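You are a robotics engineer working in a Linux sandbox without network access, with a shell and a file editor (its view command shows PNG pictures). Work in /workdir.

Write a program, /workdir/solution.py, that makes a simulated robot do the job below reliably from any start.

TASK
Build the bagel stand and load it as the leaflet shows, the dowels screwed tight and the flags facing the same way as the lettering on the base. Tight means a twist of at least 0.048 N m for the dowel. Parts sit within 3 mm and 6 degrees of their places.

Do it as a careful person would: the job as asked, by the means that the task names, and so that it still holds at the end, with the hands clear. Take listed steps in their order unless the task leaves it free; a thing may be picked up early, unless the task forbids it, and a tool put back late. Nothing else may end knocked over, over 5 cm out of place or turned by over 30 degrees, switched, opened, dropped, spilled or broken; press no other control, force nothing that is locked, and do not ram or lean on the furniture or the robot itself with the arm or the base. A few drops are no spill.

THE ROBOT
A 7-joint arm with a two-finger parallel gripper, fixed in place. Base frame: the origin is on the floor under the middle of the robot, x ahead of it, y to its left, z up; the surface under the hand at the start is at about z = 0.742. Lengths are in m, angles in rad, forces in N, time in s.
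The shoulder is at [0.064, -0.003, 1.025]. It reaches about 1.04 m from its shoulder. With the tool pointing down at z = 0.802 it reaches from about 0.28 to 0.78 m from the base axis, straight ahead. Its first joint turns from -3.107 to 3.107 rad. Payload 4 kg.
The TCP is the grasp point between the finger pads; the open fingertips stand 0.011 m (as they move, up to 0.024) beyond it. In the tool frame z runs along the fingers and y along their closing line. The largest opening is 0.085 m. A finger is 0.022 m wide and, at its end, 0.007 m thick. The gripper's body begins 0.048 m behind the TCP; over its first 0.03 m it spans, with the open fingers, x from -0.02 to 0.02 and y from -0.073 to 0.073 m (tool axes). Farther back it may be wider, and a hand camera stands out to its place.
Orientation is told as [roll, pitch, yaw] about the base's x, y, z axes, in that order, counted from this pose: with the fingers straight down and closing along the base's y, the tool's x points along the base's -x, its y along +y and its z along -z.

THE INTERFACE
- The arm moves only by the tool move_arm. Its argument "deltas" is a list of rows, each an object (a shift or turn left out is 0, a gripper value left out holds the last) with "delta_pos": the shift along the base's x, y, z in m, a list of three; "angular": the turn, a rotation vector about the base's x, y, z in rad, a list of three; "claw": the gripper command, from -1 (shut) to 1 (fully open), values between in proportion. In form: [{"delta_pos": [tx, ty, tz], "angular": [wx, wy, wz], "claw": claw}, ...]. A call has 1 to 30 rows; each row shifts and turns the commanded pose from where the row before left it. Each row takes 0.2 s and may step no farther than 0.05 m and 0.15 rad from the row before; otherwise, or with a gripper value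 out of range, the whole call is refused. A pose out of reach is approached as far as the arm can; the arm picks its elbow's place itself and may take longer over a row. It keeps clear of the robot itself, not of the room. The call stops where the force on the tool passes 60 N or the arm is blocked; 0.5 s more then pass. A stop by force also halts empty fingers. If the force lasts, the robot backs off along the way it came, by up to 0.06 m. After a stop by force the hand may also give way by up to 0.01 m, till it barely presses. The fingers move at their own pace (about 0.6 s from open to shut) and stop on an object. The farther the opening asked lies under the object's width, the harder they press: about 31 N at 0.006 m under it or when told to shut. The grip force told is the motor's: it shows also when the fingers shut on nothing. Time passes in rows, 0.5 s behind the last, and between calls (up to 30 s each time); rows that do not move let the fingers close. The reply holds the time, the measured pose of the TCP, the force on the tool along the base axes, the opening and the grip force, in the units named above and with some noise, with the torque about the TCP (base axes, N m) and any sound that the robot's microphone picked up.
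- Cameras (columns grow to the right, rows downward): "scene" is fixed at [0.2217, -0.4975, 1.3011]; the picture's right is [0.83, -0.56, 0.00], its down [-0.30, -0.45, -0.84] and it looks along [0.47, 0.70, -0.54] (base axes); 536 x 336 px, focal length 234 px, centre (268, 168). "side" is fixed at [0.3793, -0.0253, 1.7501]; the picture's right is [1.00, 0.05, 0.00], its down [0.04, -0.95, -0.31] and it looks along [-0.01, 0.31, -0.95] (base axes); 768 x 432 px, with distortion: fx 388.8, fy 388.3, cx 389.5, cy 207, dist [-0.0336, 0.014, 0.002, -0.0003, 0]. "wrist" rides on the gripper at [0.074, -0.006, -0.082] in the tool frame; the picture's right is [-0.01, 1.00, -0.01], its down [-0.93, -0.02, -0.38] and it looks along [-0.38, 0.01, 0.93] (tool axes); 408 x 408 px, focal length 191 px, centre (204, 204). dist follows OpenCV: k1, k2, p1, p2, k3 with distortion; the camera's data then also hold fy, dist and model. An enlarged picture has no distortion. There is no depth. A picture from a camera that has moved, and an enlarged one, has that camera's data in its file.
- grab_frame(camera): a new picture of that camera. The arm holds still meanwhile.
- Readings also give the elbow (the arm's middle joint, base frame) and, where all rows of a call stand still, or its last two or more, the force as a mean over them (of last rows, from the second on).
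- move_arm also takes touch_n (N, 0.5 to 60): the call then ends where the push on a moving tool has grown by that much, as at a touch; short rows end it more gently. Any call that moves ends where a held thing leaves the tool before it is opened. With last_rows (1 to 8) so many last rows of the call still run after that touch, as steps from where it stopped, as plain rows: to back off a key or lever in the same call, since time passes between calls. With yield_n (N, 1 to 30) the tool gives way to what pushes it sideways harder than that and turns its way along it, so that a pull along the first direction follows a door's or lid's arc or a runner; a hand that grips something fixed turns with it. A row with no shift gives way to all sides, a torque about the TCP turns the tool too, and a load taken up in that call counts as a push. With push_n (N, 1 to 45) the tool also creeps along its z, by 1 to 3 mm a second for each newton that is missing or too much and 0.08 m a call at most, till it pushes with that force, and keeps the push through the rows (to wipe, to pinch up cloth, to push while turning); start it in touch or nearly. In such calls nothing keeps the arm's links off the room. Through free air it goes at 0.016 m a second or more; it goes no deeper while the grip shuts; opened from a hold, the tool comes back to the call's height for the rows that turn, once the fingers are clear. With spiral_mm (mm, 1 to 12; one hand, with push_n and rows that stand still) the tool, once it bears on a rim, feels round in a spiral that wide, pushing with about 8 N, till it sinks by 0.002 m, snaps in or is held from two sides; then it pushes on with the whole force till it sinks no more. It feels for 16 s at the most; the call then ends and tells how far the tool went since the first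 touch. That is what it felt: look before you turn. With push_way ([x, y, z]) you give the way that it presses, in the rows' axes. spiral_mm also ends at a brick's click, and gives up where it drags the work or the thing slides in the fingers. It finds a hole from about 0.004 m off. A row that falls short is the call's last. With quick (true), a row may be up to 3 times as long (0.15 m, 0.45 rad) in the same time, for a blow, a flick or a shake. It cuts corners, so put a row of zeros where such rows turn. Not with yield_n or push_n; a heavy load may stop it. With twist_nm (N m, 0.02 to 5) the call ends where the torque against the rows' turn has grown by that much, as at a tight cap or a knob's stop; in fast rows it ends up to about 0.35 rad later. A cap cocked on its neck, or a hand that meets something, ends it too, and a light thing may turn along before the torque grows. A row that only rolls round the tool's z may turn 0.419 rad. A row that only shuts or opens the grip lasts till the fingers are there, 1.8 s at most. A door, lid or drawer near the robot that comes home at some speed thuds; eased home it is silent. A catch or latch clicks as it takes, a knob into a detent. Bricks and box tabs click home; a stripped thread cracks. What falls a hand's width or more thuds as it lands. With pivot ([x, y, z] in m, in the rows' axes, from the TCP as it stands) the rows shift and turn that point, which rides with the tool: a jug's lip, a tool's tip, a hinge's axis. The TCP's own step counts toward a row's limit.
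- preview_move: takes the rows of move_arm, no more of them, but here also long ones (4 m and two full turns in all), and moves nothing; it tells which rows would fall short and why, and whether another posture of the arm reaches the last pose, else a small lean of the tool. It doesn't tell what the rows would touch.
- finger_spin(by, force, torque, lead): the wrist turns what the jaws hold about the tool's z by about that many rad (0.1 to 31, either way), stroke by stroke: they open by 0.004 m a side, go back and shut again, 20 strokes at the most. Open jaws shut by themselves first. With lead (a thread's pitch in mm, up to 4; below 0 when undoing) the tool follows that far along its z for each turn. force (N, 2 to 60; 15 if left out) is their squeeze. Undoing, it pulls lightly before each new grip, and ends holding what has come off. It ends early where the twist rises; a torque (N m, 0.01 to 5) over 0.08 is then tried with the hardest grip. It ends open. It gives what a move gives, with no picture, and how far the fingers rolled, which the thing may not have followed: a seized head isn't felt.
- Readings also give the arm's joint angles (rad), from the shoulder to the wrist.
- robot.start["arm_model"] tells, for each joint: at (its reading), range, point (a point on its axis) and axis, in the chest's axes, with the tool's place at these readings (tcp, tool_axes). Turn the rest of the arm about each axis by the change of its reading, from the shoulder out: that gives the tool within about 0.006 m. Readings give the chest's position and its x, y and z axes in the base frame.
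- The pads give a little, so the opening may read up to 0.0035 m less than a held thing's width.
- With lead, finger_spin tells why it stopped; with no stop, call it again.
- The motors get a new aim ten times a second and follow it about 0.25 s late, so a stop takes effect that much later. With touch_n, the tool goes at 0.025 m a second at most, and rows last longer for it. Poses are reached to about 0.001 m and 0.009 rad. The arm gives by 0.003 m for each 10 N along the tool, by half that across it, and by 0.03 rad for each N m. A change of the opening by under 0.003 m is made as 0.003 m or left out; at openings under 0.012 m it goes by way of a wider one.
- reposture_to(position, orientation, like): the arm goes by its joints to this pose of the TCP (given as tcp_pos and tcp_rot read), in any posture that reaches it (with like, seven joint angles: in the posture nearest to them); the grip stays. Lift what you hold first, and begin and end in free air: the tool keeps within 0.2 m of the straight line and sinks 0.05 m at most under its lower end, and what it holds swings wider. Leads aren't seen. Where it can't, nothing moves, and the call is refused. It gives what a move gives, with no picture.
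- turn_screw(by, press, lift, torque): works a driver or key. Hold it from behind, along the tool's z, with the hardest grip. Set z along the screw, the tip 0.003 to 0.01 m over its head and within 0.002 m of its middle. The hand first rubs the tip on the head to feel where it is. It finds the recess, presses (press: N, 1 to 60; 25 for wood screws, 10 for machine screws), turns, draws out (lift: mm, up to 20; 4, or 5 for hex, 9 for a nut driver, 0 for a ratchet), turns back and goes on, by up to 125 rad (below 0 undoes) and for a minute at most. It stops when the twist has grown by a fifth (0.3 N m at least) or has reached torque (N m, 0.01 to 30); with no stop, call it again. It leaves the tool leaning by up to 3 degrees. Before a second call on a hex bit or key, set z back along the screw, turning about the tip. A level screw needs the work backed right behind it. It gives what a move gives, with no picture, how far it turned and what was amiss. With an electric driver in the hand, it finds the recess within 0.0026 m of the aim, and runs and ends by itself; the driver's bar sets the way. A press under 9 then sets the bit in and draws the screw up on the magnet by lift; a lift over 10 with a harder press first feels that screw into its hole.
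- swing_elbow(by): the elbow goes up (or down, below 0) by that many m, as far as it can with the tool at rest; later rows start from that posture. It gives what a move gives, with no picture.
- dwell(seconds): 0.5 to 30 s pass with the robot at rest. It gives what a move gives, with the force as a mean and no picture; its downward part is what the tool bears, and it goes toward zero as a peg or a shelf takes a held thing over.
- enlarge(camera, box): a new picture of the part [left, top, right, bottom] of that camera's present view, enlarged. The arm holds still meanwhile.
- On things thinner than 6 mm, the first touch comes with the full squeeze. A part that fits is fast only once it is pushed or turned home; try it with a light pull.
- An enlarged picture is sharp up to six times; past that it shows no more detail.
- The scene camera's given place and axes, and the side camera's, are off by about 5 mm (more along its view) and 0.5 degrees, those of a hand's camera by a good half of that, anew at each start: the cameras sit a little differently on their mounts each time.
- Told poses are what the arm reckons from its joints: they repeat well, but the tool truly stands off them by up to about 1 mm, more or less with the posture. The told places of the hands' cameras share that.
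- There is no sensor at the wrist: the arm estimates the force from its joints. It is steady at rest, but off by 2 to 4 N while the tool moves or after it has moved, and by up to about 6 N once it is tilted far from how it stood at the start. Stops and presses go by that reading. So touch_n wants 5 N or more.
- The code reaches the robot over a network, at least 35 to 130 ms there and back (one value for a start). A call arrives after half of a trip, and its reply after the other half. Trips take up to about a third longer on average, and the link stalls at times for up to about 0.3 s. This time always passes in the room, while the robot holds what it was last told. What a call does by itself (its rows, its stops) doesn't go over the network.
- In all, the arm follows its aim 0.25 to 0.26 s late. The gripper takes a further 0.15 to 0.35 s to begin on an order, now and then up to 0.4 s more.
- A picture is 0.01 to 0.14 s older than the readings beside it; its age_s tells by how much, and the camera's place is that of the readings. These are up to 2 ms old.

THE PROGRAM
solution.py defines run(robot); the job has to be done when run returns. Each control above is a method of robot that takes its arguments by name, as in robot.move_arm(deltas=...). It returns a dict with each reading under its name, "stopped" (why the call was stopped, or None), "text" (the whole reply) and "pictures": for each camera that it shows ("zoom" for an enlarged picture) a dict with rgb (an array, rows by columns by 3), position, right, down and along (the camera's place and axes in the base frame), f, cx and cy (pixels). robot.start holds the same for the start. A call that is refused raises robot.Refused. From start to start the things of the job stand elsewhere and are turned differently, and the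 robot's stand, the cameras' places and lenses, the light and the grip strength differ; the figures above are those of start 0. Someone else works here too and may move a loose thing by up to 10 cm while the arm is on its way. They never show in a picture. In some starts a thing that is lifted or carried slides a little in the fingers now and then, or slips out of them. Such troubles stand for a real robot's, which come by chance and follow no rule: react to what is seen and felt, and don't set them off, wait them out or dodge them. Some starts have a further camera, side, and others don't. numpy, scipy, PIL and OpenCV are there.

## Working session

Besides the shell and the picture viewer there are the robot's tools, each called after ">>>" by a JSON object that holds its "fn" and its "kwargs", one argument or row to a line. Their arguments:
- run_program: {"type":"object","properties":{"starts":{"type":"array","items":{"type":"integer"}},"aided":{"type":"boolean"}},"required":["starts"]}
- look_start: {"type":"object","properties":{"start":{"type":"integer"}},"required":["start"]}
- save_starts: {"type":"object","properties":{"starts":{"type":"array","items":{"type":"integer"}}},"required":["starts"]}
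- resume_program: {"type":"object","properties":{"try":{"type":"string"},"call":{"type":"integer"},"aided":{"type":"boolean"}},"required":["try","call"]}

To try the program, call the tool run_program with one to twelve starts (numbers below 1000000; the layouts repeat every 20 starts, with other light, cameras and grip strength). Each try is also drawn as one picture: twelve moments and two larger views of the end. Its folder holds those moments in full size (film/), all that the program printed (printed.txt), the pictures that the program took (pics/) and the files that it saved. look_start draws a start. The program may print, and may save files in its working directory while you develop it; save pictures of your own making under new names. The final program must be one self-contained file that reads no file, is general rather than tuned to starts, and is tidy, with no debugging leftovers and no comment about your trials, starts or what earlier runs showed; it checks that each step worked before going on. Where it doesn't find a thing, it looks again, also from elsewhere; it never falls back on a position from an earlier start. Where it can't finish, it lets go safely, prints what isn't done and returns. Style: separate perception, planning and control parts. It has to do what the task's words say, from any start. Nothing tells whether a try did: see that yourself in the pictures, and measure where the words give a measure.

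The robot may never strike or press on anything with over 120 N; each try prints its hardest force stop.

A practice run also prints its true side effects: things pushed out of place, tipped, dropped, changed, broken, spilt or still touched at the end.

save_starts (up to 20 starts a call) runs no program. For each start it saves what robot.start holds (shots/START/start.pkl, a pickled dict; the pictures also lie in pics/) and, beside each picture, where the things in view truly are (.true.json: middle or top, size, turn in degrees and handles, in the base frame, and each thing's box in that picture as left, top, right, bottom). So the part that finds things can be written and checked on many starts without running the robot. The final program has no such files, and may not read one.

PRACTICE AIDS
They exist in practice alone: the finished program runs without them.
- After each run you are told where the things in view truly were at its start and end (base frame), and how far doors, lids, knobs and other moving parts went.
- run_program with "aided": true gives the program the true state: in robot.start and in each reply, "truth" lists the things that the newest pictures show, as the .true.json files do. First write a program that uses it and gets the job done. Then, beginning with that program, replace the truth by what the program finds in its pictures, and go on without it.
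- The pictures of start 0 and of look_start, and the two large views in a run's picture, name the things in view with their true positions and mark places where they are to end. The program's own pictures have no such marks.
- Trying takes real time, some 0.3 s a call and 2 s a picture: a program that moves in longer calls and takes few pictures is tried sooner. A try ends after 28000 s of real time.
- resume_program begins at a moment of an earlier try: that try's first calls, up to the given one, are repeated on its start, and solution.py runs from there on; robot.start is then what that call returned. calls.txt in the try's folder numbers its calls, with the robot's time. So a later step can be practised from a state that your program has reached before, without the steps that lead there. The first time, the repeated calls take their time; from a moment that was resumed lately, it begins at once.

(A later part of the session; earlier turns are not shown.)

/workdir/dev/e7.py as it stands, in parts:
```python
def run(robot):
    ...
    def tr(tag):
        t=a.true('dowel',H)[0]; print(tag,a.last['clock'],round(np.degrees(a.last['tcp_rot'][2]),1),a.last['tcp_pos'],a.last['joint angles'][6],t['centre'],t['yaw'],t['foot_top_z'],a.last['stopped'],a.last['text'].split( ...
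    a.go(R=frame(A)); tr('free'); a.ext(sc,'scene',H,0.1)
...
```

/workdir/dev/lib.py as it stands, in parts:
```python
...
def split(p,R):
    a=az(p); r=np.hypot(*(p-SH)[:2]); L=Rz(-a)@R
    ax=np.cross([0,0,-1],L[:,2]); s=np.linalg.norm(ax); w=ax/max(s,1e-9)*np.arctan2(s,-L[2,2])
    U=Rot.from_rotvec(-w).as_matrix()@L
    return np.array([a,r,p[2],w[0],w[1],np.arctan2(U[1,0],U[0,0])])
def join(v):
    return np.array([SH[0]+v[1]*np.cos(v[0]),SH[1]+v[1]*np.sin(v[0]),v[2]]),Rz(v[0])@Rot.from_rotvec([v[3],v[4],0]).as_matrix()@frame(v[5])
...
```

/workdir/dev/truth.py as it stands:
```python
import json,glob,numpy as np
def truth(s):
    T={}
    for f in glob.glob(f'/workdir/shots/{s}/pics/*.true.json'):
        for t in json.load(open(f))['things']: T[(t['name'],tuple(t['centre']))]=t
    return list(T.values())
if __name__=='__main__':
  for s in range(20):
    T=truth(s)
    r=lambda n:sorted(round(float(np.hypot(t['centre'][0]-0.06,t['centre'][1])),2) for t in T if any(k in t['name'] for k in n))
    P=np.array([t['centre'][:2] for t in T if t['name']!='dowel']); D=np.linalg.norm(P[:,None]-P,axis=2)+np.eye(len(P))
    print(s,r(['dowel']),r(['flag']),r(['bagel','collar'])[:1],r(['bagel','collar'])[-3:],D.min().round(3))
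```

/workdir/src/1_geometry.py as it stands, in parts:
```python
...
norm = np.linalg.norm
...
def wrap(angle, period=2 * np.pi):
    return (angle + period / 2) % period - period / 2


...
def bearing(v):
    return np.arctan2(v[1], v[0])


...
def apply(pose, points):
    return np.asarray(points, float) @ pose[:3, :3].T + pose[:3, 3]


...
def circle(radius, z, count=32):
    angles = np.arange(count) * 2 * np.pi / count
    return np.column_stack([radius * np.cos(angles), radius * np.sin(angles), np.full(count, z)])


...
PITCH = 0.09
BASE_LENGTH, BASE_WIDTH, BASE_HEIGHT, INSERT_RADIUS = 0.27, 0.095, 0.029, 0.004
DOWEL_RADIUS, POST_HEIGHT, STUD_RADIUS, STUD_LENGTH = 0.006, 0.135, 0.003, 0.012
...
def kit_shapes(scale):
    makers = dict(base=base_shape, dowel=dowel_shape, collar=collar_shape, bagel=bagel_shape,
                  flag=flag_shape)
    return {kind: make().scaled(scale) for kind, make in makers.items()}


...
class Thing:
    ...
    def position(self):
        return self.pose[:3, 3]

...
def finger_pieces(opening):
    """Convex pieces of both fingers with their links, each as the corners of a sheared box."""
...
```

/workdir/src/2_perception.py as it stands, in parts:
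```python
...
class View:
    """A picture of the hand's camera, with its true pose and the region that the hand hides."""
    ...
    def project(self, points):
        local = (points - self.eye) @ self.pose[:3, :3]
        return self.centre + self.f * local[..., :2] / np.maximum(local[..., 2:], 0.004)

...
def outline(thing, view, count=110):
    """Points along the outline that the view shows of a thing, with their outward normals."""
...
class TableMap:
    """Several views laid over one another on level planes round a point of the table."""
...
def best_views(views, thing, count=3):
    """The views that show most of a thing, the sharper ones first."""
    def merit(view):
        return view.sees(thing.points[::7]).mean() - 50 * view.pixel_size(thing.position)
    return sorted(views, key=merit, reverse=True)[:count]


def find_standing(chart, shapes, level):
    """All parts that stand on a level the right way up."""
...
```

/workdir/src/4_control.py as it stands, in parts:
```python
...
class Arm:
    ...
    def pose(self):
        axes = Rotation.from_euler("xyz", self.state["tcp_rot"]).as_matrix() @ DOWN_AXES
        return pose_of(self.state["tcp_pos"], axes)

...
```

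>>> {"fn": "run_program", "kwargs": {
  "starts": [30,11,32,13,34,15,36,17,38]
}}

```text
start 30: the program ran to its end; ended at 43 s after 39 calls; force stops 0; side effects: none; picture: runs/019_start30/film.png
truly, at the start (base frame, m): collar middle [0.35, 0.357, 0.741], turned 41.0 degrees; plain mini bagel middle [0.575, 0.141, 0.745], turned -59.0 degrees; plain mini bagel middle [0.482, 0.098, 0.745], turned 19.0 degrees; plain mini bagel middle [0.297, 0.458, 0.745], turned 111.0 degrees; plain flag middle [0.818, 0.279, 0.76], turned -20.0 degrees; collar middle [0.353, 0.245, 0.741], turned -130.0 degrees; cocoa mini bagel middle [0.204, 0.459, 0.745], turned -102.0 degrees; cocoa mini bagel middle [0.369, 0.532, 0.745], turned 28.0 degrees; green tea flag middle [0.734, 0.226, 0.76], turned -58.0 degrees; collar middle [0.426, 0.174, 0.741], turned -144.0 degrees; green tea mini bagel middle [0.535, -0.022, 0.745], turned 50.0 degrees; green tea mini bagel middle [0.239, 0.554, 0.745], turned 27.0 degrees; green tea mini bagel middle [0.661, 0.079, 0.745], turned 14.0 degrees; cocoa flag middle [0.523, 0.481, 0.76], turned 19.0 degrees; dowel middle [0.411, 0.668, 0.815], turned -129.0 degrees; dowel middle [0.458, 0.636, 0.815], turned -129.0 degrees
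truly, at the end (base frame, m): collar middle [0.35, 0.357, 0.741], turned 41.0 degrees; plain mini bagel middle [0.575, 0.141, 0.745], turned -59.0 degrees; plain mini bagel middle [0.482, 0.098, 0.745], turned 19.0 degrees; plain mini bagel middle [0.297, 0.458, 0.745], turned 111.0 degrees; plain flag middle [0.818, 0.279, 0.76], turned -20.0 degrees; collar middle [0.353, 0.245, 0.741], turned -130.0 degrees; cocoa mini bagel middle [0.204, 0.459, 0.745], turned -102.0 degrees; cocoa mini bagel middle [0.369, 0.532, 0.745], turned 28.0 degrees; green tea flag middle [0.734, 0.226, 0.76], turned -58.0 degrees; collar middle [0.426, 0.174, 0.741], turned -144.0 degrees; green tea mini bagel middle [0.535, -0.022, 0.745], turned 50.0 degrees; green tea mini bagel middle [0.239, 0.554, 0.745], turned 27.0 degrees; green tea mini bagel middle [0.661, 0.079, 0.745], turned 14.0 degrees; cocoa flag middle [0.523, 0.481, 0.76], turned 19.0 degrees; dowel middle [0.411, 0.668, 0.815], turned -129.0 degrees; dowel middle [0.458, 0.636, 0.815], turned -129.0 degrees
cand 0 [0.493 0.36  0.771] 0.94 3; 
base [0.4952 0.3568 0.7647] scale 1.029 miss 0.28 n 10 table 0.7349 [-0.0035  0.0005  0.0016]
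side 1 near 0.2 0.0308 True; side -1 far 0.09 0.0015 True;

start 11: the program ran to its end; ended at 43 s after 39 calls; force stops 0; side effects: none; picture: runs/019_start11/film.png
truly, at the start (base frame, m): collar middle [0.446, 0.195, 0.746], turned -9.0 degrees; plain mini bagel middle [0.106, 0.465, 0.749], turned 117.0 degrees; plain mini bagel middle [0.192, 0.536, 0.749], turned 108.0 degrees; plain mini bagel middle [0.582, 0.248, 0.749], turned 129.0 degrees; plain flag middle [0.493, 0.423, 0.763], turned -142.0 degrees; collar middle [0.298, 0.269, 0.746], turned -137.0 degrees; cocoa mini bagel middle [0.152, 0.388, 0.749], turned 175.0 degrees; cocoa mini bagel middle [0.462, 0.503, 0.749], turned 80.0 degrees; green tea flag middle [0.788, 0.441, 0.763], turned 18.0 degrees; collar middle [0.547, 0.145, 0.746], turned -107.0 degrees; green tea mini bagel middle [0.377, 0.239, 0.749], turned 91.0 degrees; green tea mini bagel middle [-0.007, 0.494, 0.749], turned 46.0 degrees; green tea mini bagel middle [0.349, 0.557, 0.749], turned 34.0 degrees; cocoa flag middle [0.406, 0.139, 0.763], turned -21.0 degrees; dowel middle [0.209, 0.691, 0.813], turned -147.0 degrees; dowel middle [0.237, 0.647, 0.813], turned -147.0 degrees
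truly, at the end (base frame, m): collar middle [0.446, 0.195, 0.746], turned -9.0 degrees; plain mini bagel middle [0.106, 0.465, 0.749], turned 117.0 degrees; plain mini bagel middle [0.192, 0.536, 0.749], turned 108.0 degrees; plain mini bagel middle [0.582, 0.248, 0.749], turned 129.0 degrees; plain flag middle [0.493, 0.423, 0.763], turned -142.0 degrees; collar middle [0.298, 0.269, 0.746], turned -137.0 degrees; cocoa mini bagel middle [0.152, 0.388, 0.749], turned 175.0 degrees; cocoa mini bagel middle [0.462, 0.503, 0.749], turned 80.0 degrees; green tea flag middle [0.788, 0.441, 0.763], turned 18.0 degrees; collar middle [0.547, 0.145, 0.746], turned -107.0 degrees; green tea mini bagel middle [0.377, 0.239, 0.749], turned 91.0 degrees; green tea mini bagel middle [-0.007, 0.494, 0.749], turned 46.0 degrees; green tea mini bagel middle [0.349, 0.557, 0.749], turned 34.0 degrees; cocoa flag middle [0.406, 0.139, 0.763], turned -21.0 degrees; dowel middle [0.209, 0.691, 0.813], turned -147.0 degrees; dowel middle [0.237, 0.647, 0.813], turned -147.0 degrees
cand 0 [0.4   0.361 0.771] 0.71 3; 
base [0.4003 0.3647 0.7665] scale 0.939 miss 0.10 n 12 table 0.7393 [ 0.0025 -0.0018 -0.0076]
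side 1 near 0.2 0.0344 True; side -1 far 0.17 0.001 True;

start 32: the program ran to its end; ended at 46 s after 39 calls; force stops 0; side effects: none; picture: runs/019_start32/film.png
truly, at the start (base frame, m): collar middle [0.537, 0.178, 0.754], turned 81.0 degrees; plain mini bagel middle [0.663, 0.243, 0.758], turned 124.0 degrees; plain mini bagel middle [0.456, 0.529, 0.758], turned -119.0 degrees; plain mini bagel middle [0.293, 0.515, 0.758], turned 125.0 degrees; plain flag middle [0.708, 0.339, 0.772], turned 1.0 degrees; collar middle [0.284, 0.322, 0.754], turned -133.0 degrees; cocoa mini bagel middle [0.63, 0.112, 0.758], turned -61.0 degrees; cocoa mini bagel middle [0.4, 0.245, 0.758], turned -18.0 degrees; green tea flag middle [0.792, 0.236, 0.772], turned 135.0 degrees; collar middle [0.477, 0.108, 0.754], turned -86.0 degrees; green tea mini bagel middle [0.232, 0.577, 0.758], turned -163.0 degrees; green tea mini bagel middle [0.559, 0.048, 0.758], turned 116.0 degrees; green tea mini bagel middle [0.384, 0.693, 0.758], turned 157.0 degrees; cocoa flag middle [0.487, 0.457, 0.772], turned 141.0 degrees; dowel middle [0.281, 0.662, 0.825], turned -140.0 degrees; dowel middle [0.293, 0.616, 0.825], turned -127.0 degrees
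truly, at the end (base frame, m): collar middle [0.537, 0.178, 0.754], turned 81.0 degrees; plain mini bagel middle [0.663, 0.243, 0.758], turned 124.0 degrees; plain mini bagel middle [0.456, 0.529, 0.758], turned -119.0 degrees; plain mini bagel middle [0.293, 0.515, 0.758], turned 125.0 degrees; plain flag middle [0.708, 0.339, 0.772], turned 1.0 degrees; collar middle [0.284, 0.322, 0.754], turned -133.0 degrees; cocoa mini bagel middle [0.63, 0.112, 0.758], turned -61.0 degrees; cocoa mini bagel middle [0.4, 0.245, 0.758], turned -18.0 degrees; green tea flag middle [0.792, 0.236, 0.772], turned 135.0 degrees; collar middle [0.477, 0.108, 0.754], turned -86.0 degrees; green tea mini bagel middle [0.232, 0.577, 0.758], turned -163.0 degrees; green tea mini bagel middle [0.559, 0.048, 0.758], turned 116.0 degrees; green tea mini bagel middle [0.384, 0.693, 0.758], turned 157.0 degrees; cocoa flag middle [0.487, 0.457, 0.772], turned 141.0 degrees; dowel middle [0.281, 0.662, 0.825], turned -140.0 degrees; dowel middle [0.293, 0.616, 0.825], turned -127.0 degrees
cand 0 [0.435 0.369 0.771] 0.77 3; 
base [0.4315 0.3735 0.7771] scale 0.992 miss 0.13 n 11 table 0.7484 [0.0001 0.0008 0.0047]
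side 1 near 0.2 0.0404 True; side -1 far 0.12 0.0029 True;

start 13: the program ran to its end; ended at 44 s after 39 calls; force stops 0; side effects: none; picture: runs/019_start13/film.png
truly, at the start (base frame, m): collar middle [0.657, 0.28, 0.752], turned 53.0 degrees; plain mini bagel middle [0.256, 0.396, 0.755], turned -179.0 degrees; plain mini bagel middle [0.483, 0.278, 0.755], turned -140.0 degrees; plain mini bagel middle [0.122, 0.581, 0.755], turned 98.0 degrees; plain flag middle [0.743, 0.345, 0.768], turned -36.0 degrees; collar middle [0.2, 0.454, 0.752], turned 138.0 degrees; cocoa mini bagel middle [0.517, 0.105, 0.755], turned 12.0 degrees; cocoa mini bagel middle [0.293, 0.454, 0.755], turned -99.0 degrees; green tea flag middle [0.709, 0.215, 0.768], turned 5.0 degrees; collar middle [0.424, 0.182, 0.752], turned -91.0 degrees; green tea mini bagel middle [0.554, 0.205, 0.755], turned 96.0 degrees; green tea mini bagel middle [0.54, 0.467, 0.755], turned -162.0 degrees; green tea mini bagel middle [0.336, 0.312, 0.755], turned 145.0 degrees; cocoa flag middle [0.542, 0.306, 0.768], turned 2.0 degrees; dowel middle [0.245, 0.695, 0.818], turned -127.0 degrees; dowel middle [0.284, 0.664, 0.818], turned -127.0 degrees
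truly, at the end (base frame, m): collar middle [0.657, 0.28, 0.752], turned 53.0 degrees; plain mini bagel middle [0.256, 0.396, 0.755], turned -179.0 degrees; plain mini bagel middle [0.483, 0.278, 0.755], turned -140.0 degrees; plain mini bagel middle [0.122, 0.581, 0.755], turned 98.0 degrees; plain flag middle [0.743, 0.345, 0.768], turned -36.0 degrees; collar middle [0.2, 0.454, 0.752], turned 138.0 degrees; cocoa mini bagel middle [0.517, 0.105, 0.755], turned 12.0 degrees; cocoa mini bagel middle [0.293, 0.454, 0.755], turned -99.0 degrees; green tea flag middle [0.709, 0.215, 0.768], turned 5.0 degrees; collar middle [0.424, 0.182, 0.752], turned -91.0 degrees; green tea mini bagel middle [0.554, 0.205, 0.755], turned 96.0 degrees; green tea mini bagel middle [0.54, 0.467, 0.755], turned -162.0 degrees; green tea mini bagel middle [0.336, 0.312, 0.755], turned 145.0 degrees; cocoa flag middle [0.542, 0.306, 0.768], turned 2.0 degrees; dowel middle [0.245, 0.695, 0.818], turned -127.0 degrees; dowel middle [0.284, 0.664, 0.818], turned -127.0 degrees
cand 0 [0.42  0.464 0.771] 0.89 3; 
base [0.4188 0.4708 0.7716] scale 0.929 miss 0.11 n 12 table 0.7447 [-0.0007 -0.0001 -0.0018]
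side 1 near 0.2 0.0294 True; side -1 far 0.2 0.0012 True;

start 34: the program ran to its end; ended at 42 s after 39 calls; force stops 0; side effects: none; picture: runs/019_start34/film.png
truly, at the start (base frame, m): collar middle [0.172, 0.578, 0.756], turned 109.0 degrees; plain mini bagel middle [0.357, 0.313, 0.76], turned -88.0 degrees; plain mini bagel middle [0.099, 0.599, 0.76], turned 11.0 degrees; plain mini bagel middle [0.181, 0.671, 0.76], turned 27.0 degrees; plain flag middle [0.529, 0.174, 0.773], turned 178.0 degrees; collar middle [0.412, 0.265, 0.756], turned -30.0 degrees; cocoa mini bagel middle [0.456, 0.537, 0.76], turned -127.0 degrees; cocoa mini bagel middle [0.644, 0.238, 0.76], turned -13.0 degrees; green tea flag middle [0.481, 0.297, 0.773], turned -114.0 degrees; collar middle [0.242, 0.359, 0.756], turned -119.0 degrees; green tea mini bagel middle [0.366, 0.635, 0.76], turned -98.0 degrees; green tea mini bagel middle [0.63, 0.457, 0.76], turned -42.0 degrees; green tea mini bagel middle [0.086, 0.454, 0.76], turned -105.0 degrees; cocoa flag middle [0.302, 0.409, 0.773], turned -18.0 degrees; dowel middle [0.271, 0.766, 0.823], turned -103.0 degrees; dowel middle [0.32, 0.759, 0.823], turned -103.0 degrees
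truly, at the end (base frame, m): collar middle [0.172, 0.578, 0.756], turned 109.0 degrees; plain mini bagel middle [0.357, 0.313, 0.76], turned -88.0 degrees; plain mini bagel middle [0.099, 0.599, 0.76], turned 11.0 degrees; plain mini bagel middle [0.181, 0.671, 0.76], turned 27.0 degrees; plain flag middle [0.529, 0.174, 0.773], turned 178.0 degrees; collar middle [0.412, 0.265, 0.756], turned -30.0 degrees; cocoa mini bagel middle [0.456, 0.537, 0.76], turned -127.0 degrees; cocoa mini bagel middle [0.644, 0.238, 0.76], turned -13.0 degrees; green tea flag middle [0.481, 0.297, 0.773], turned -114.0 degrees; collar middle [0.242, 0.359, 0.756], turned -119.0 degrees; green tea mini bagel middle [0.366, 0.635, 0.76], turned -98.0 degrees; green tea mini bagel middle [0.63, 0.457, 0.76], turned -42.0 degrees; green tea mini bagel middle [0.086, 0.454, 0.76], turned -105.0 degrees; cocoa flag middle [0.302, 0.409, 0.773], turned -18.0 degrees; dowel middle [0.271, 0.766, 0.823], turned -103.0 degrees; dowel middle [0.32, 0.759, 0.823], turned -103.0 degrees
cand 0 [0.369 0.476 0.771] 0.89 3; 
base [0.3585 0.4816 0.7766] scale 0.928 miss 0.15 n 11 table 0.7497 [-0.0032 -0.0012  0.0017]
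side 1 near 0.2 0.0271 True; side -1 far 0.12 0.0016 True;

start 15: the program ran to its end; ended at 45 s after 39 calls; force stops 0; side effects: none; picture: runs/019_start15/film.png
truly, at the start (base frame, m): collar middle [0.628, 0.224, 0.74], turned -24.0 degrees; plain mini bagel middle [0.462, 0.181, 0.743], turned 39.0 degrees; plain mini bagel middle [0.174, 0.345, 0.743], turned -42.0 degrees; plain mini bagel middle [0.177, 0.496, 0.743], turned -82.0 degrees; plain flag middle [0.711, 0.444, 0.757], turned -99.0 degrees; collar middle [0.391, 0.142, 0.74], turned -90.0 degrees; cocoa mini bagel middle [0.443, 0.541, 0.743], turned -65.0 degrees; cocoa mini bagel middle [0.314, 0.298, 0.743], turned -128.0 degrees; green tea flag middle [0.504, 0.5, 0.757], turned 9.0 degrees; collar middle [0.319, 0.555, 0.74], turned -87.0 degrees; green tea mini bagel middle [0.511, 0.082, 0.743], turned -153.0 degrees; green tea mini bagel middle [0.085, 0.536, 0.743], turned 5.0 degrees; green tea mini bagel middle [0.576, 0.275, 0.743], turned -121.0 degrees; cocoa flag middle [0.645, 0.326, 0.757], turned 171.0 degrees; dowel middle [0.272, 0.69, 0.808], turned -132.0 degrees; dowel middle [0.303, 0.657, 0.808], turned -132.0 degrees
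truly, at the end (base frame, m): collar middle [0.628, 0.224, 0.74], turned -24.0 degrees; plain mini bagel middle [0.462, 0.181, 0.743], turned 39.0 degrees; plain mini bagel middle [0.174, 0.345, 0.743], turned -42.0 degrees; plain mini bagel middle [0.177, 0.496, 0.743], turned -82.0 degrees; plain flag middle [0.711, 0.444, 0.757], turned -99.0 degrees; collar middle [0.391, 0.142, 0.74], turned -90.0 degrees; cocoa mini bagel middle [0.443, 0.541, 0.743], turned -65.0 degrees; cocoa mini bagel middle [0.314, 0.298, 0.743], turned -128.0 degrees; green tea flag middle [0.504, 0.5, 0.757], turned 9.0 degrees; collar middle [0.319, 0.555, 0.74], turned -87.0 degrees; green tea mini bagel middle [0.511, 0.082, 0.743], turned -153.0 degrees; green tea mini bagel middle [0.085, 0.536, 0.743], turned 5.0 degrees; green tea mini bagel middle [0.576, 0.275, 0.743], turned -121.0 degrees; cocoa flag middle [0.645, 0.326, 0.757], turned 171.0 degrees; dowel middle [0.272, 0.69, 0.808], turned -132.0 degrees; dowel middle [0.303, 0.657, 0.808], turned -132.0 degrees
cand 0 [0.392 0.423 0.771] 0.84 3; 
base [0.3875 0.4289 0.7614] scale 0.957 miss 0.25 n 11 table 0.7337 [-0.0016 -0.0006 -0.003 ]
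side 1 near 0.2 0.0241 True; side -1 far 0.16 0.0016 True;

start 36: the program ran to its end; ended at 47 s after 42 calls; force stops 0; side effects: none; picture: runs/019_start36/film.png
truly, at the start (base frame, m): collar middle [0.203, 0.468, 0.747], turned 13.0 degrees; plain mini bagel middle [0.502, 0.572, 0.75], turned -3.0 degrees; plain mini bagel middle [0.046, 0.6, 0.75], turned -172.0 degrees; plain mini bagel middle [0.117, 0.546, 0.75], turned 23.0 degrees; plain flag middle [0.663, 0.374, 0.764], turned -29.0 degrees; collar middle [0.11, 0.692, 0.747], turned -109.0 degrees; cocoa mini bagel middle [0.221, 0.625, 0.75], turned 133.0 degrees; cocoa mini bagel middle [0.291, 0.37, 0.75], turned -130.0 degrees; cocoa flag middle [0.644, 0.492, 0.764], turned -45.0 degrees; collar middle [0.581, 0.286, 0.747], turned -125.0 degrees; green tea mini bagel middle [0.562, 0.424, 0.75], turned 129.0 degrees; green tea mini bagel middle [0.489, 0.209, 0.75], turned 24.0 degrees; green tea mini bagel middle [0.51, 0.328, 0.75], turned 83.0 degrees; green tea flag middle [0.389, 0.395, 0.764], turned 47.0 degrees; dowel middle [0.257, 0.802, 0.815], turned -155.0 degrees; dowel middle [0.272, 0.761, 0.815], turned -155.0 degrees
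truly, at the end (base frame, m): collar middle [0.203, 0.468, 0.747], turned 13.0 degrees; plain mini bagel middle [0.502, 0.572, 0.75], turned -3.0 degrees; plain mini bagel middle [0.046, 0.6, 0.75], turned -172.0 degrees; plain mini bagel middle [0.117, 0.546, 0.75], turned 23.0 degrees; plain flag middle [0.663, 0.374, 0.764], turned -29.0 degrees; collar middle [0.11, 0.692, 0.747], turned -109.0 degrees; cocoa mini bagel middle [0.221, 0.625, 0.75], turned 133.0 degrees; cocoa mini bagel middle [0.291, 0.37, 0.75], turned -130.0 degrees; cocoa flag middle [0.644, 0.492, 0.764], turned -45.0 degrees; collar middle [0.581, 0.286, 0.747], turned -125.0 degrees; green tea mini bagel middle [0.562, 0.424, 0.75], turned 129.0 degrees; green tea mini bagel middle [0.489, 0.209, 0.75], turned 24.0 degrees; green tea mini bagel middle [0.51, 0.328, 0.75], turned 83.0 degrees; green tea flag middle [0.389, 0.395, 0.764], turned 47.0 degrees; dowel middle [0.257, 0.802, 0.815], turned -155.0 degrees; dowel middle [0.272, 0.761, 0.815], turned -155.0 degrees
cand 0.7 [0.382 0.531 0.771] 0.88 3; 
base [0.3759 0.5358 0.7684] scale 0.951 miss 0.15 n 11 table 0.7408 [0.0006 0.0016 0.0028]
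side 1 near 0.2 0.0368 True; side -1 far 0.09 0.0014 True;

start 17: the program ran to its end; ended at 45 s after 39 calls; force stops 0; side effects: none; picture: runs/019_start17/film.png
truly, at the start (base frame, m): collar middle [0.681, 0.215, 0.756], turned 179.0 degrees; plain mini bagel middle [0.269, 0.333, 0.759], turned 146.0 degrees; plain mini bagel middle [0.169, 0.481, 0.759], turned -141.0 degrees; plain mini bagel middle [0.45, 0.193, 0.759], turned -35.0 degrees; plain flag middle [0.828, 0.356, 0.773], turned -79.0 degrees; collar middle [0.468, 0.493, 0.756], turned 166.0 degrees; cocoa mini bagel middle [0.621, 0.266, 0.759], turned -17.0 degrees; cocoa mini bagel middle [0.331, 0.231, 0.759], turned -129.0 degrees; green tea flag middle [0.6, 0.373, 0.773], turned 107.0 degrees; collar middle [0.225, 0.57, 0.756], turned -31.0 degrees; green tea mini bagel middle [0.556, 0.04, 0.759], turned 97.0 degrees; green tea mini bagel middle [0.604, 0.137, 0.759], turned 103.0 degrees; green tea mini bagel middle [0.247, 0.479, 0.759], turned 72.0 degrees; cocoa flag middle [0.776, 0.303, 0.773], turned 78.0 degrees; dowel middle [0.31, 0.645, 0.824], turned -120.0 degrees; dowel middle [0.35, 0.622, 0.824], turned -118.0 degrees
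truly, at the end (base frame, m): collar middle [0.681, 0.215, 0.756], turned 179.0 degrees; plain mini bagel middle [0.269, 0.333, 0.759], turned 146.0 degrees; plain mini bagel middle [0.169, 0.481, 0.759], turned -141.0 degrees; plain mini bagel middle [0.45, 0.193, 0.759], turned -35.0 degrees; plain flag middle [0.828, 0.356, 0.773], turned -79.0 degrees; collar middle [0.468, 0.493, 0.756], turned 166.0 degrees; cocoa mini bagel middle [0.621, 0.266, 0.759], turned -17.0 degrees; cocoa mini bagel middle [0.331, 0.231, 0.759], turned -129.0 degrees; green tea flag middle [0.6, 0.373, 0.773], turned 107.0 degrees; collar middle [0.225, 0.57, 0.756], turned -31.0 degrees; green tea mini bagel middle [0.556, 0.04, 0.759], turned 97.0 degrees; green tea mini bagel middle [0.604, 0.137, 0.759], turned 103.0 degrees; green tea mini bagel middle [0.247, 0.479, 0.759], turned 72.0 degrees; cocoa flag middle [0.776, 0.303, 0.773], turned 78.0 degrees; dowel middle [0.31, 0.645, 0.824], turned -120.0 degrees; dowel middle [0.35, 0.622, 0.824], turned -118.0 degrees
cand 0 [0.447 0.352 0.771] 0.91 3; 
base [0.4463 0.3562 0.7774] scale 0.957 miss 0.07 n 12 table 0.7496 [-0.005  -0.0011 -0.0036]
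side 1 near 0.2 0.0252 True; side -1 far 0.13 0.0012 True;

start 38: the program ran to its end; ended at 41 s after 39 calls; force stops 0; side effects: none; picture: runs/019_start38/film.png
truly, at the start (base frame, m): collar middle [0.528, 0.142, 0.738], turned 49.0 degrees; plain mini bagel middle [0.42, 0.534, 0.742], turned -92.0 degrees; plain mini bagel middle [0.292, 0.327, 0.742], turned 25.0 degrees; plain mini bagel middle [0.223, 0.409, 0.742], turned -110.0 degrees; plain flag middle [0.349, 0.265, 0.756], turned 139.0 degrees; collar middle [0.125, 0.637, 0.738], turned -103.0 degrees; cocoa mini bagel middle [0.438, 0.189, 0.742], turned 82.0 degrees; cocoa mini bagel middle [0.532, 0.482, 0.742], turned 23.0 degrees; cocoa flag middle [0.664, 0.364, 0.756], turned 23.0 degrees; collar middle [0.546, 0.3, 0.738], turned 134.0 degrees; green tea mini bagel middle [0.474, 0.089, 0.742], turned -76.0 degrees; green tea mini bagel middle [0.206, 0.537, 0.742], turned 30.0 degrees; green tea mini bagel middle [0.122, 0.463, 0.742], turned 58.0 degrees; green tea flag middle [0.57, 0.37, 0.756], turned -44.0 degrees; dowel middle [0.306, 0.702, 0.809], turned -140.0 degrees; dowel middle [0.338, 0.663, 0.809], turned -140.0 degrees
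truly, at the end (base frame, m): collar middle [0.528, 0.142, 0.738], turned 49.0 degrees; plain mini bagel middle [0.42, 0.534, 0.742], turned -92.0 degrees; plain mini bagel middle [0.292, 0.327, 0.742], turned 25.0 degrees; plain mini bagel middle [0.223, 0.409, 0.742], turned -110.0 degrees; plain flag middle [0.349, 0.265, 0.756], turned 139.0 degrees; collar middle [0.125, 0.637, 0.738], turned -103.0 degrees; cocoa mini bagel middle [0.438, 0.189, 0.742], turned 82.0 degrees; cocoa mini bagel middle [0.532, 0.482, 0.742], turned 23.0 degrees; cocoa flag middle [0.664, 0.364, 0.756], turned 23.0 degrees; collar middle [0.546, 0.3, 0.738], turned 134.0 degrees; green tea mini bagel middle [0.474, 0.089, 0.742], turned -76.0 degrees; green tea mini bagel middle [0.206, 0.537, 0.742], turned 30.0 degrees; green tea mini bagel middle [0.122, 0.463, 0.742], turned 58.0 degrees; green tea flag middle [0.57, 0.37, 0.756], turned -44.0 degrees; dowel middle [0.306, 0.702, 0.809], turned -140.0 degrees; dowel middle [0.338, 0.663, 0.809], turned -140.0 degrees
cand 0 [0.372 0.422 0.771] 0.82 3; 
base [0.3722 0.4218 0.7605] scale 0.995 miss 0.17 n 11 table 0.7316 [ 0.0007  0.0007 -0.0026]
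side 1 near 0.06 0.0055 False; side -1 far 0.16 0.0015 True;
```

```bash
cd /workdir && tail -7 runs/019_start38/calls.txt | cut -c1-420; cat > dev/data.py <<'EOF'
import glob,pickle,sys,numpy as np,types,os
sys.path.insert(0,'/workdir/dev')
from truth import truth
def source(files='/workdir/src/[1-4]_*.py'):
    m=types.ModuleType('S'); sys.modules['S']=m
    txt=''.join(open(f).read() for f in sorted(glob.glob(files)))
    open('/tmp/S.py','w').write(txt)
    exec(compile(txt,'/tmp/S.py','exec'),m.__dict__); return m
S=source()
RUNS=sorted(glob.glob('/workdir/runs/01[789]_start*'),key=lambda r:int(r.split('start')[-1])%20)
def view(l,me=None,cast=None):
    hand=[S.apply(l['H'],p) for p in S.finger_pieces(l['opening'])+[S.PALM]]
    v=S.View(l,l['me'] if me is None else me,l['cast'] if cast is None else cast,hand); v.tag=l['tag']; return v
def load(r):
    if not r.startswith('/'): r='/workdir/runs/'+r
    return pickle.load(open(r+'/d.pkl','rb')),pickle.load(open(r+'/x.pkl','rb')),int(r.split('start')[-1])
NAMES={'collar':('collar','white'),'dowel':('dowel','beech'),'plain mini bagel':('bagel','golden'),'cocoa mini bagel':('bagel','brown'),'green tea mini bagel':('bagel','lime'),'plain flag':('flag','yellow'),'cocoa flag':('flag','red'),'green tea flag':('flag','green')}
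EOF
python3 - <<'EOF'
import sys; sys.path.insert(0,'/workdir/dev')
from data import *
import cv2
g=[]
for r in RUNS:
    L,X,s=load(r); sv=[l for l in L if l['tag']=='survey']
    g.append(sv[4]['rgb'][:,:,::-1].copy()); cv2.putText(g[-1],str(s),(3,20),0,.7,(0,0,255),2)
    T=truth(s); print(s,'h %.4f'%((X['pose'][2,3]-np.mean([t['foot_top_z'][0] for t in T if t['name']!='dowel']))/X['scale']),end='; ')
cv2.imwrite('/workdir/v/a.png',np.vstack([np.hstack(g[i:i+5]) for i in range(0,20,5)]))
EOF
```

```text
33 36.3 s move_arm
34 36.4 s enlarge
35 36.5 s enlarge
36 37.3 s move_arm
37 37.4 s enlarge
38 41.1 s move_arm
39 41.2 s enlarge
20 h 0.0293; 1 h 0.0307; 22 h 0.0309; 3 h 0.0297; 24 h 0.0306; 5 h 0.0310; 26 h 0.0300; 7 h 0.0292; 28 h 0.0310; 9 h 0.0299; 30 h 0.0308; 11 h 0.0302; 32 h 0.0314; 13 h 0.0298; 34 h 0.0297; 15 h 0.0307; 36 h 0.0309; 17 h 0.0307; 38 h 0.0306; 19 h 0.0309; 
```

View /workdir/v/a.png

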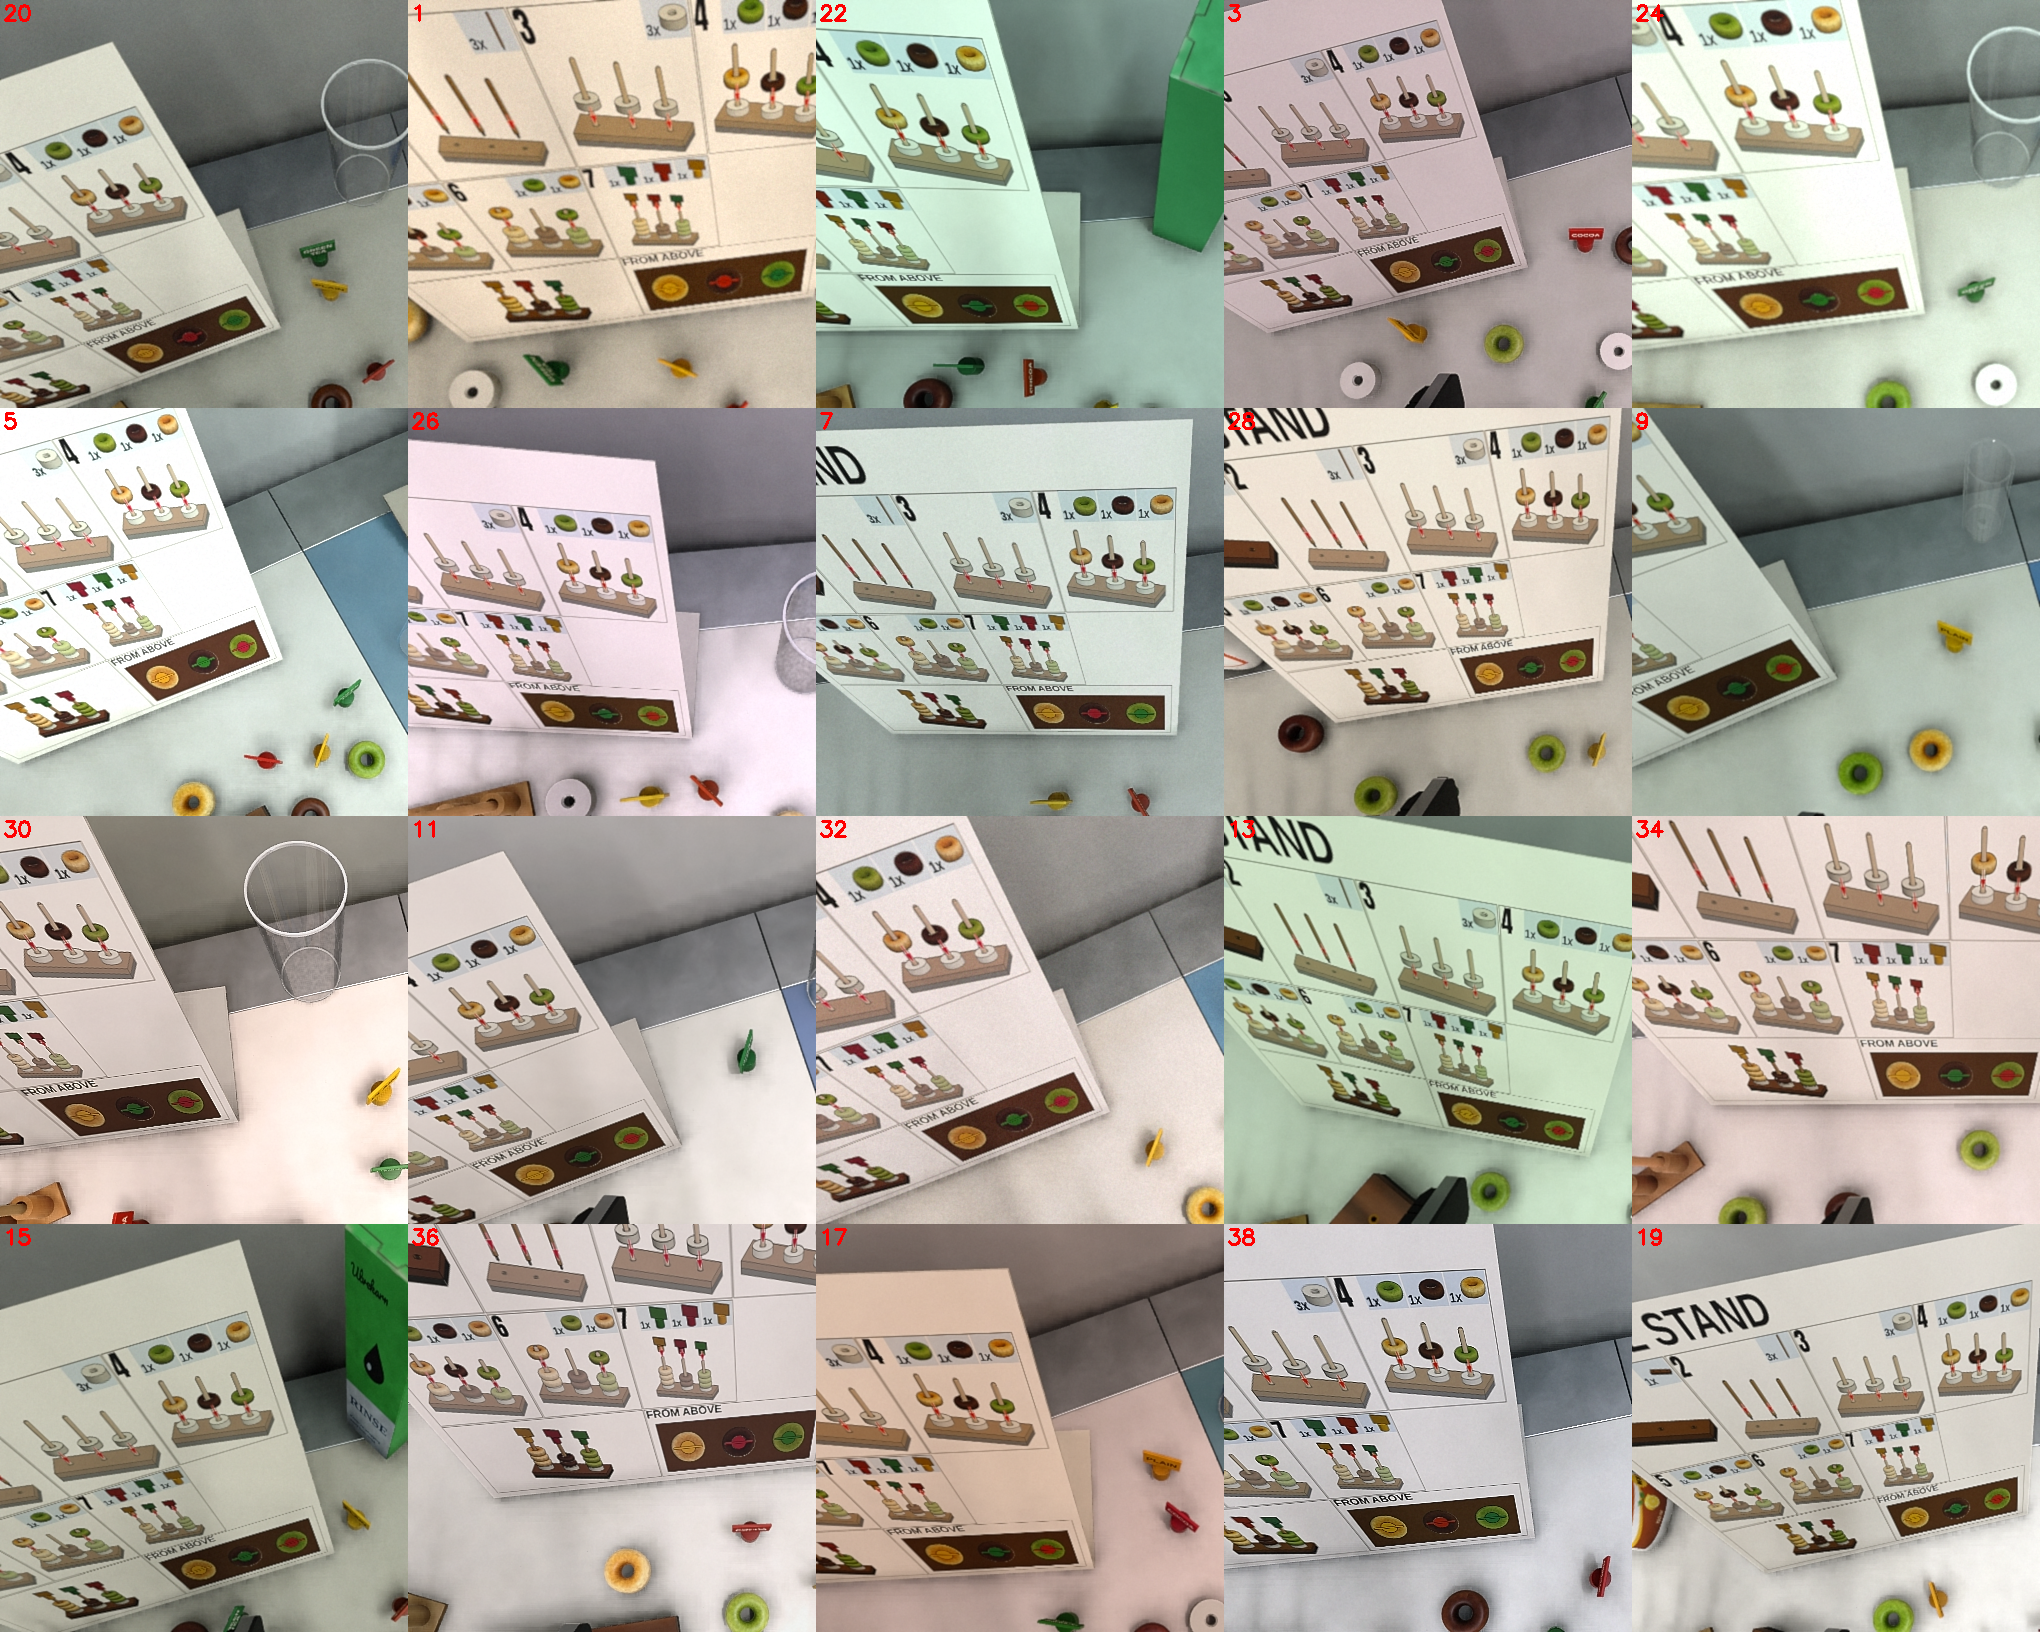

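```bash
cd /workdir && sed -i 's/0.27, 0.095, 0.029, 0.004/0.27, 0.095, 0.030, 0.004/' src/1_geometry.py && cat > dev/t1.py <<'EOF'
import sys; sys.path.insert(0,'/workdir/dev')
from data import *
import time
for r in RUNS[int(sys.argv[1]):int(sys.argv[2])]:
    L,X,s=load(r); V=[view(l) for l in L if l['tag']=='survey']
    table=X['pose'][2,3]-0.03*X['scale']; sh=S.kit_shapes(X['scale'])
    t0=time.time()
    ch=S.TableMap(V,X['pose'][:3,3],0.55)
    F=S.find_standing(ch,sh,table); T=truth(s); used=set(); out=[]
    for t in T:
        k=NAMES[t['name']]; c=np.array(t['centre'])
        mid=lambda f:f.position-(0.073*f.pose[:3,2] if k[0]=='dowel' else 0)
        m=[(np.linalg.norm((mid(f)-c)[:2]),i) for i,f in enumerate(F) if (f.kind,f.colour)==k]
        d,i=min(m,default=(1,0))
        if d>0.02: out.append('MISS %s'%k[1]); continue
        used.add(i); f=F[i]; dy=abs(np.degrees(S.wrap(S.bearing(f.pose[:3,0])-np.radians(t['yaw']),np.pi))) if k[0]=='flag' else 0
        if d>0.0022 or f.match<0.7 or dy>4: out.append('%s d%.1f m%.2f y%.0f'%(k[1],d*1000,f.match,dy))
    print(s,'%.1fs'%(time.time()-t0),out,'| false',[(f.colour,round(f.match,2)) for i,f in enumerate(F) if i not in used and f.match>0.5])
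EOF
(python3 dev/t1.py 0 3 & python3 dev/t1.py 3 6; wait)
```

```text
3 5.6s ['golden d0.5 m0.52 y0', 'golden d0.8 m0.58 y0', 'golden d1.1 m0.52 y0', 'yellow d2.5 m0.74 y3', 'brown d2.2 m0.69 y0', 'lime d1.2 m0.69 y0', 'red d3.3 m0.78 y1', 'beech d3.7 m0.64 y0', 'beech d5.1 m0.59 y0'] | false [('beech', 0.66)]
24 5.3s ['golden d0.5 m0.42 y0', 'golden d1.3 m0.67 y0', 'golden d0.5 m0.45 y0', 'yellow d0.6 m0.46 y1', 'green d0.6 m0.30 y1', 'lime d0.4 m0.66 y0', 'lime d0.6 m0.70 y0', 'red d0.8 m0.10 y2', 'beech d0.0 m0.65 y0', 'beech d0.7 m0.67 y0'] | false [('beech', 0.65)]
5 5.3s ['golden d0.8 m0.64 y0', 'golden d0.5 m0.62 y0', 'golden d1.6 m0.67 y0', 'beech d1.1 m0.61 y0'] | false [('beech', 0.64), ('golden', 0.57)]
20 5.7s ['white d2.7 m0.87 y0', 'golden d2.4 m0.59 y0', 'golden d1.0 m0.62 y0', 'golden d2.0 m0.56 y0', 'yellow d3.4 m0.72 y1', 'brown d2.8 m0.73 y0', 'lime d3.8 m0.64 y0', 'green d3.6 m0.58 y1', 'beech d1.9 m0.49 y0', 'beech d3.6 m0.46 y0'] | false [('beech', 0.58)]
1 5.4s ['golden d0.5 m0.68 y0', 'golden d1.4 m0.49 y0', 'brown d0.7 m0.70 y0', 'lime d0.7 m0.61 y0', 'lime d0.3 m0.65 y0', 'lime d1.0 m0.62 y0', 'green d0.8 m0.55 y1', 'beech d1.8 m0.60 y0', 'beech d13.8 m0.44 y0'] | false [('golden', 0.67)]
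22 5.3s ['golden d0.7 m0.66 y0', 'golden d0.7 m0.50 y0', 'golden d0.2 m0.61 y0', 'beech d0.2 m0.63 y0'] | false [('beech', 0.73), ('golden', 0.6)]
```

```bash
cd /workdir && cat >> dev/data.py <<'EOF'
import cv2
def crop(v,things,size=240,text='',margin=1.35,col=[(0,0,255),(255,0,0),(0,160,0)]):
    p=v.project(things[0].points); c=(p.min(0)+p.max(0))/2; h=np.ptp(p,axis=0).max()*margin/2
    if h>204: c,h=np.array([203.5,203.5]),204
    k=size/(2*h)
    M=np.array([[k,0,-(c[0]-h)*k],[0,k,-(c[1]-h)*k]])
    im=cv2.warpAffine(np.clip(v.picture['rgb']/v.cast,0,255).astype(np.uint8)[:,:,::-1].copy(),M,(size,size),flags=cv2.INTER_CUBIC)
    for t,cl in zip(things,col*9):
        pts=S.outline(t,v)[0]
        for q in v.project(pts): cv2.circle(im,tuple(np.round((q-c+h)*k*4).astype(int).tolist()),3,cl,-1,cv2.LINE_AA,2)
    cv2.putText(im,text,(2,12),0,0.42,(255,0,0),1); return im
def sheet(g,n,path='/workdir/v/a.png'):
    g=list(g)
    while len(g)%n: g.append(g[0]*0)
    cv2.imwrite(path,np.vstack([np.hstack(g[i:i+n]) for i in range(0,len(g),n)]))
EOF
cat > dev/t2.py <<'EOF'
import sys; sys.path.insert(0,'/workdir/dev')
from data import *
g=[]
for r in [RUNS[int(a)] for a in sys.argv[1:]]:
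    L,X,s=load(r); V=[view(l) for l in L if l['tag']=='survey']
    table=X['pose'][2,3]-0.03*X['scale']; sh=S.kit_shapes(X['scale'])
    ch=S.TableMap(V,X['pose'][:3,3],0.55)
    F=S.find_standing(ch,sh,table); T=truth(s)
    for f in F:
        near=any(NAMES[t['name']]==(f.kind,f.colour) and np.linalg.norm(f.position[:2]-t['centre'][:2])<0.02 for t in T)
        if near or f.match>0.4: g.append(crop(S.best_views(V,f)[0],[f],200,'%d %s %.2f %s'%(s,f.colour,f.match,'' if near else 'X')))
sheet(g,9)
EOF
python3 dev/t2.py 0 4
```

```text
(no output)
```

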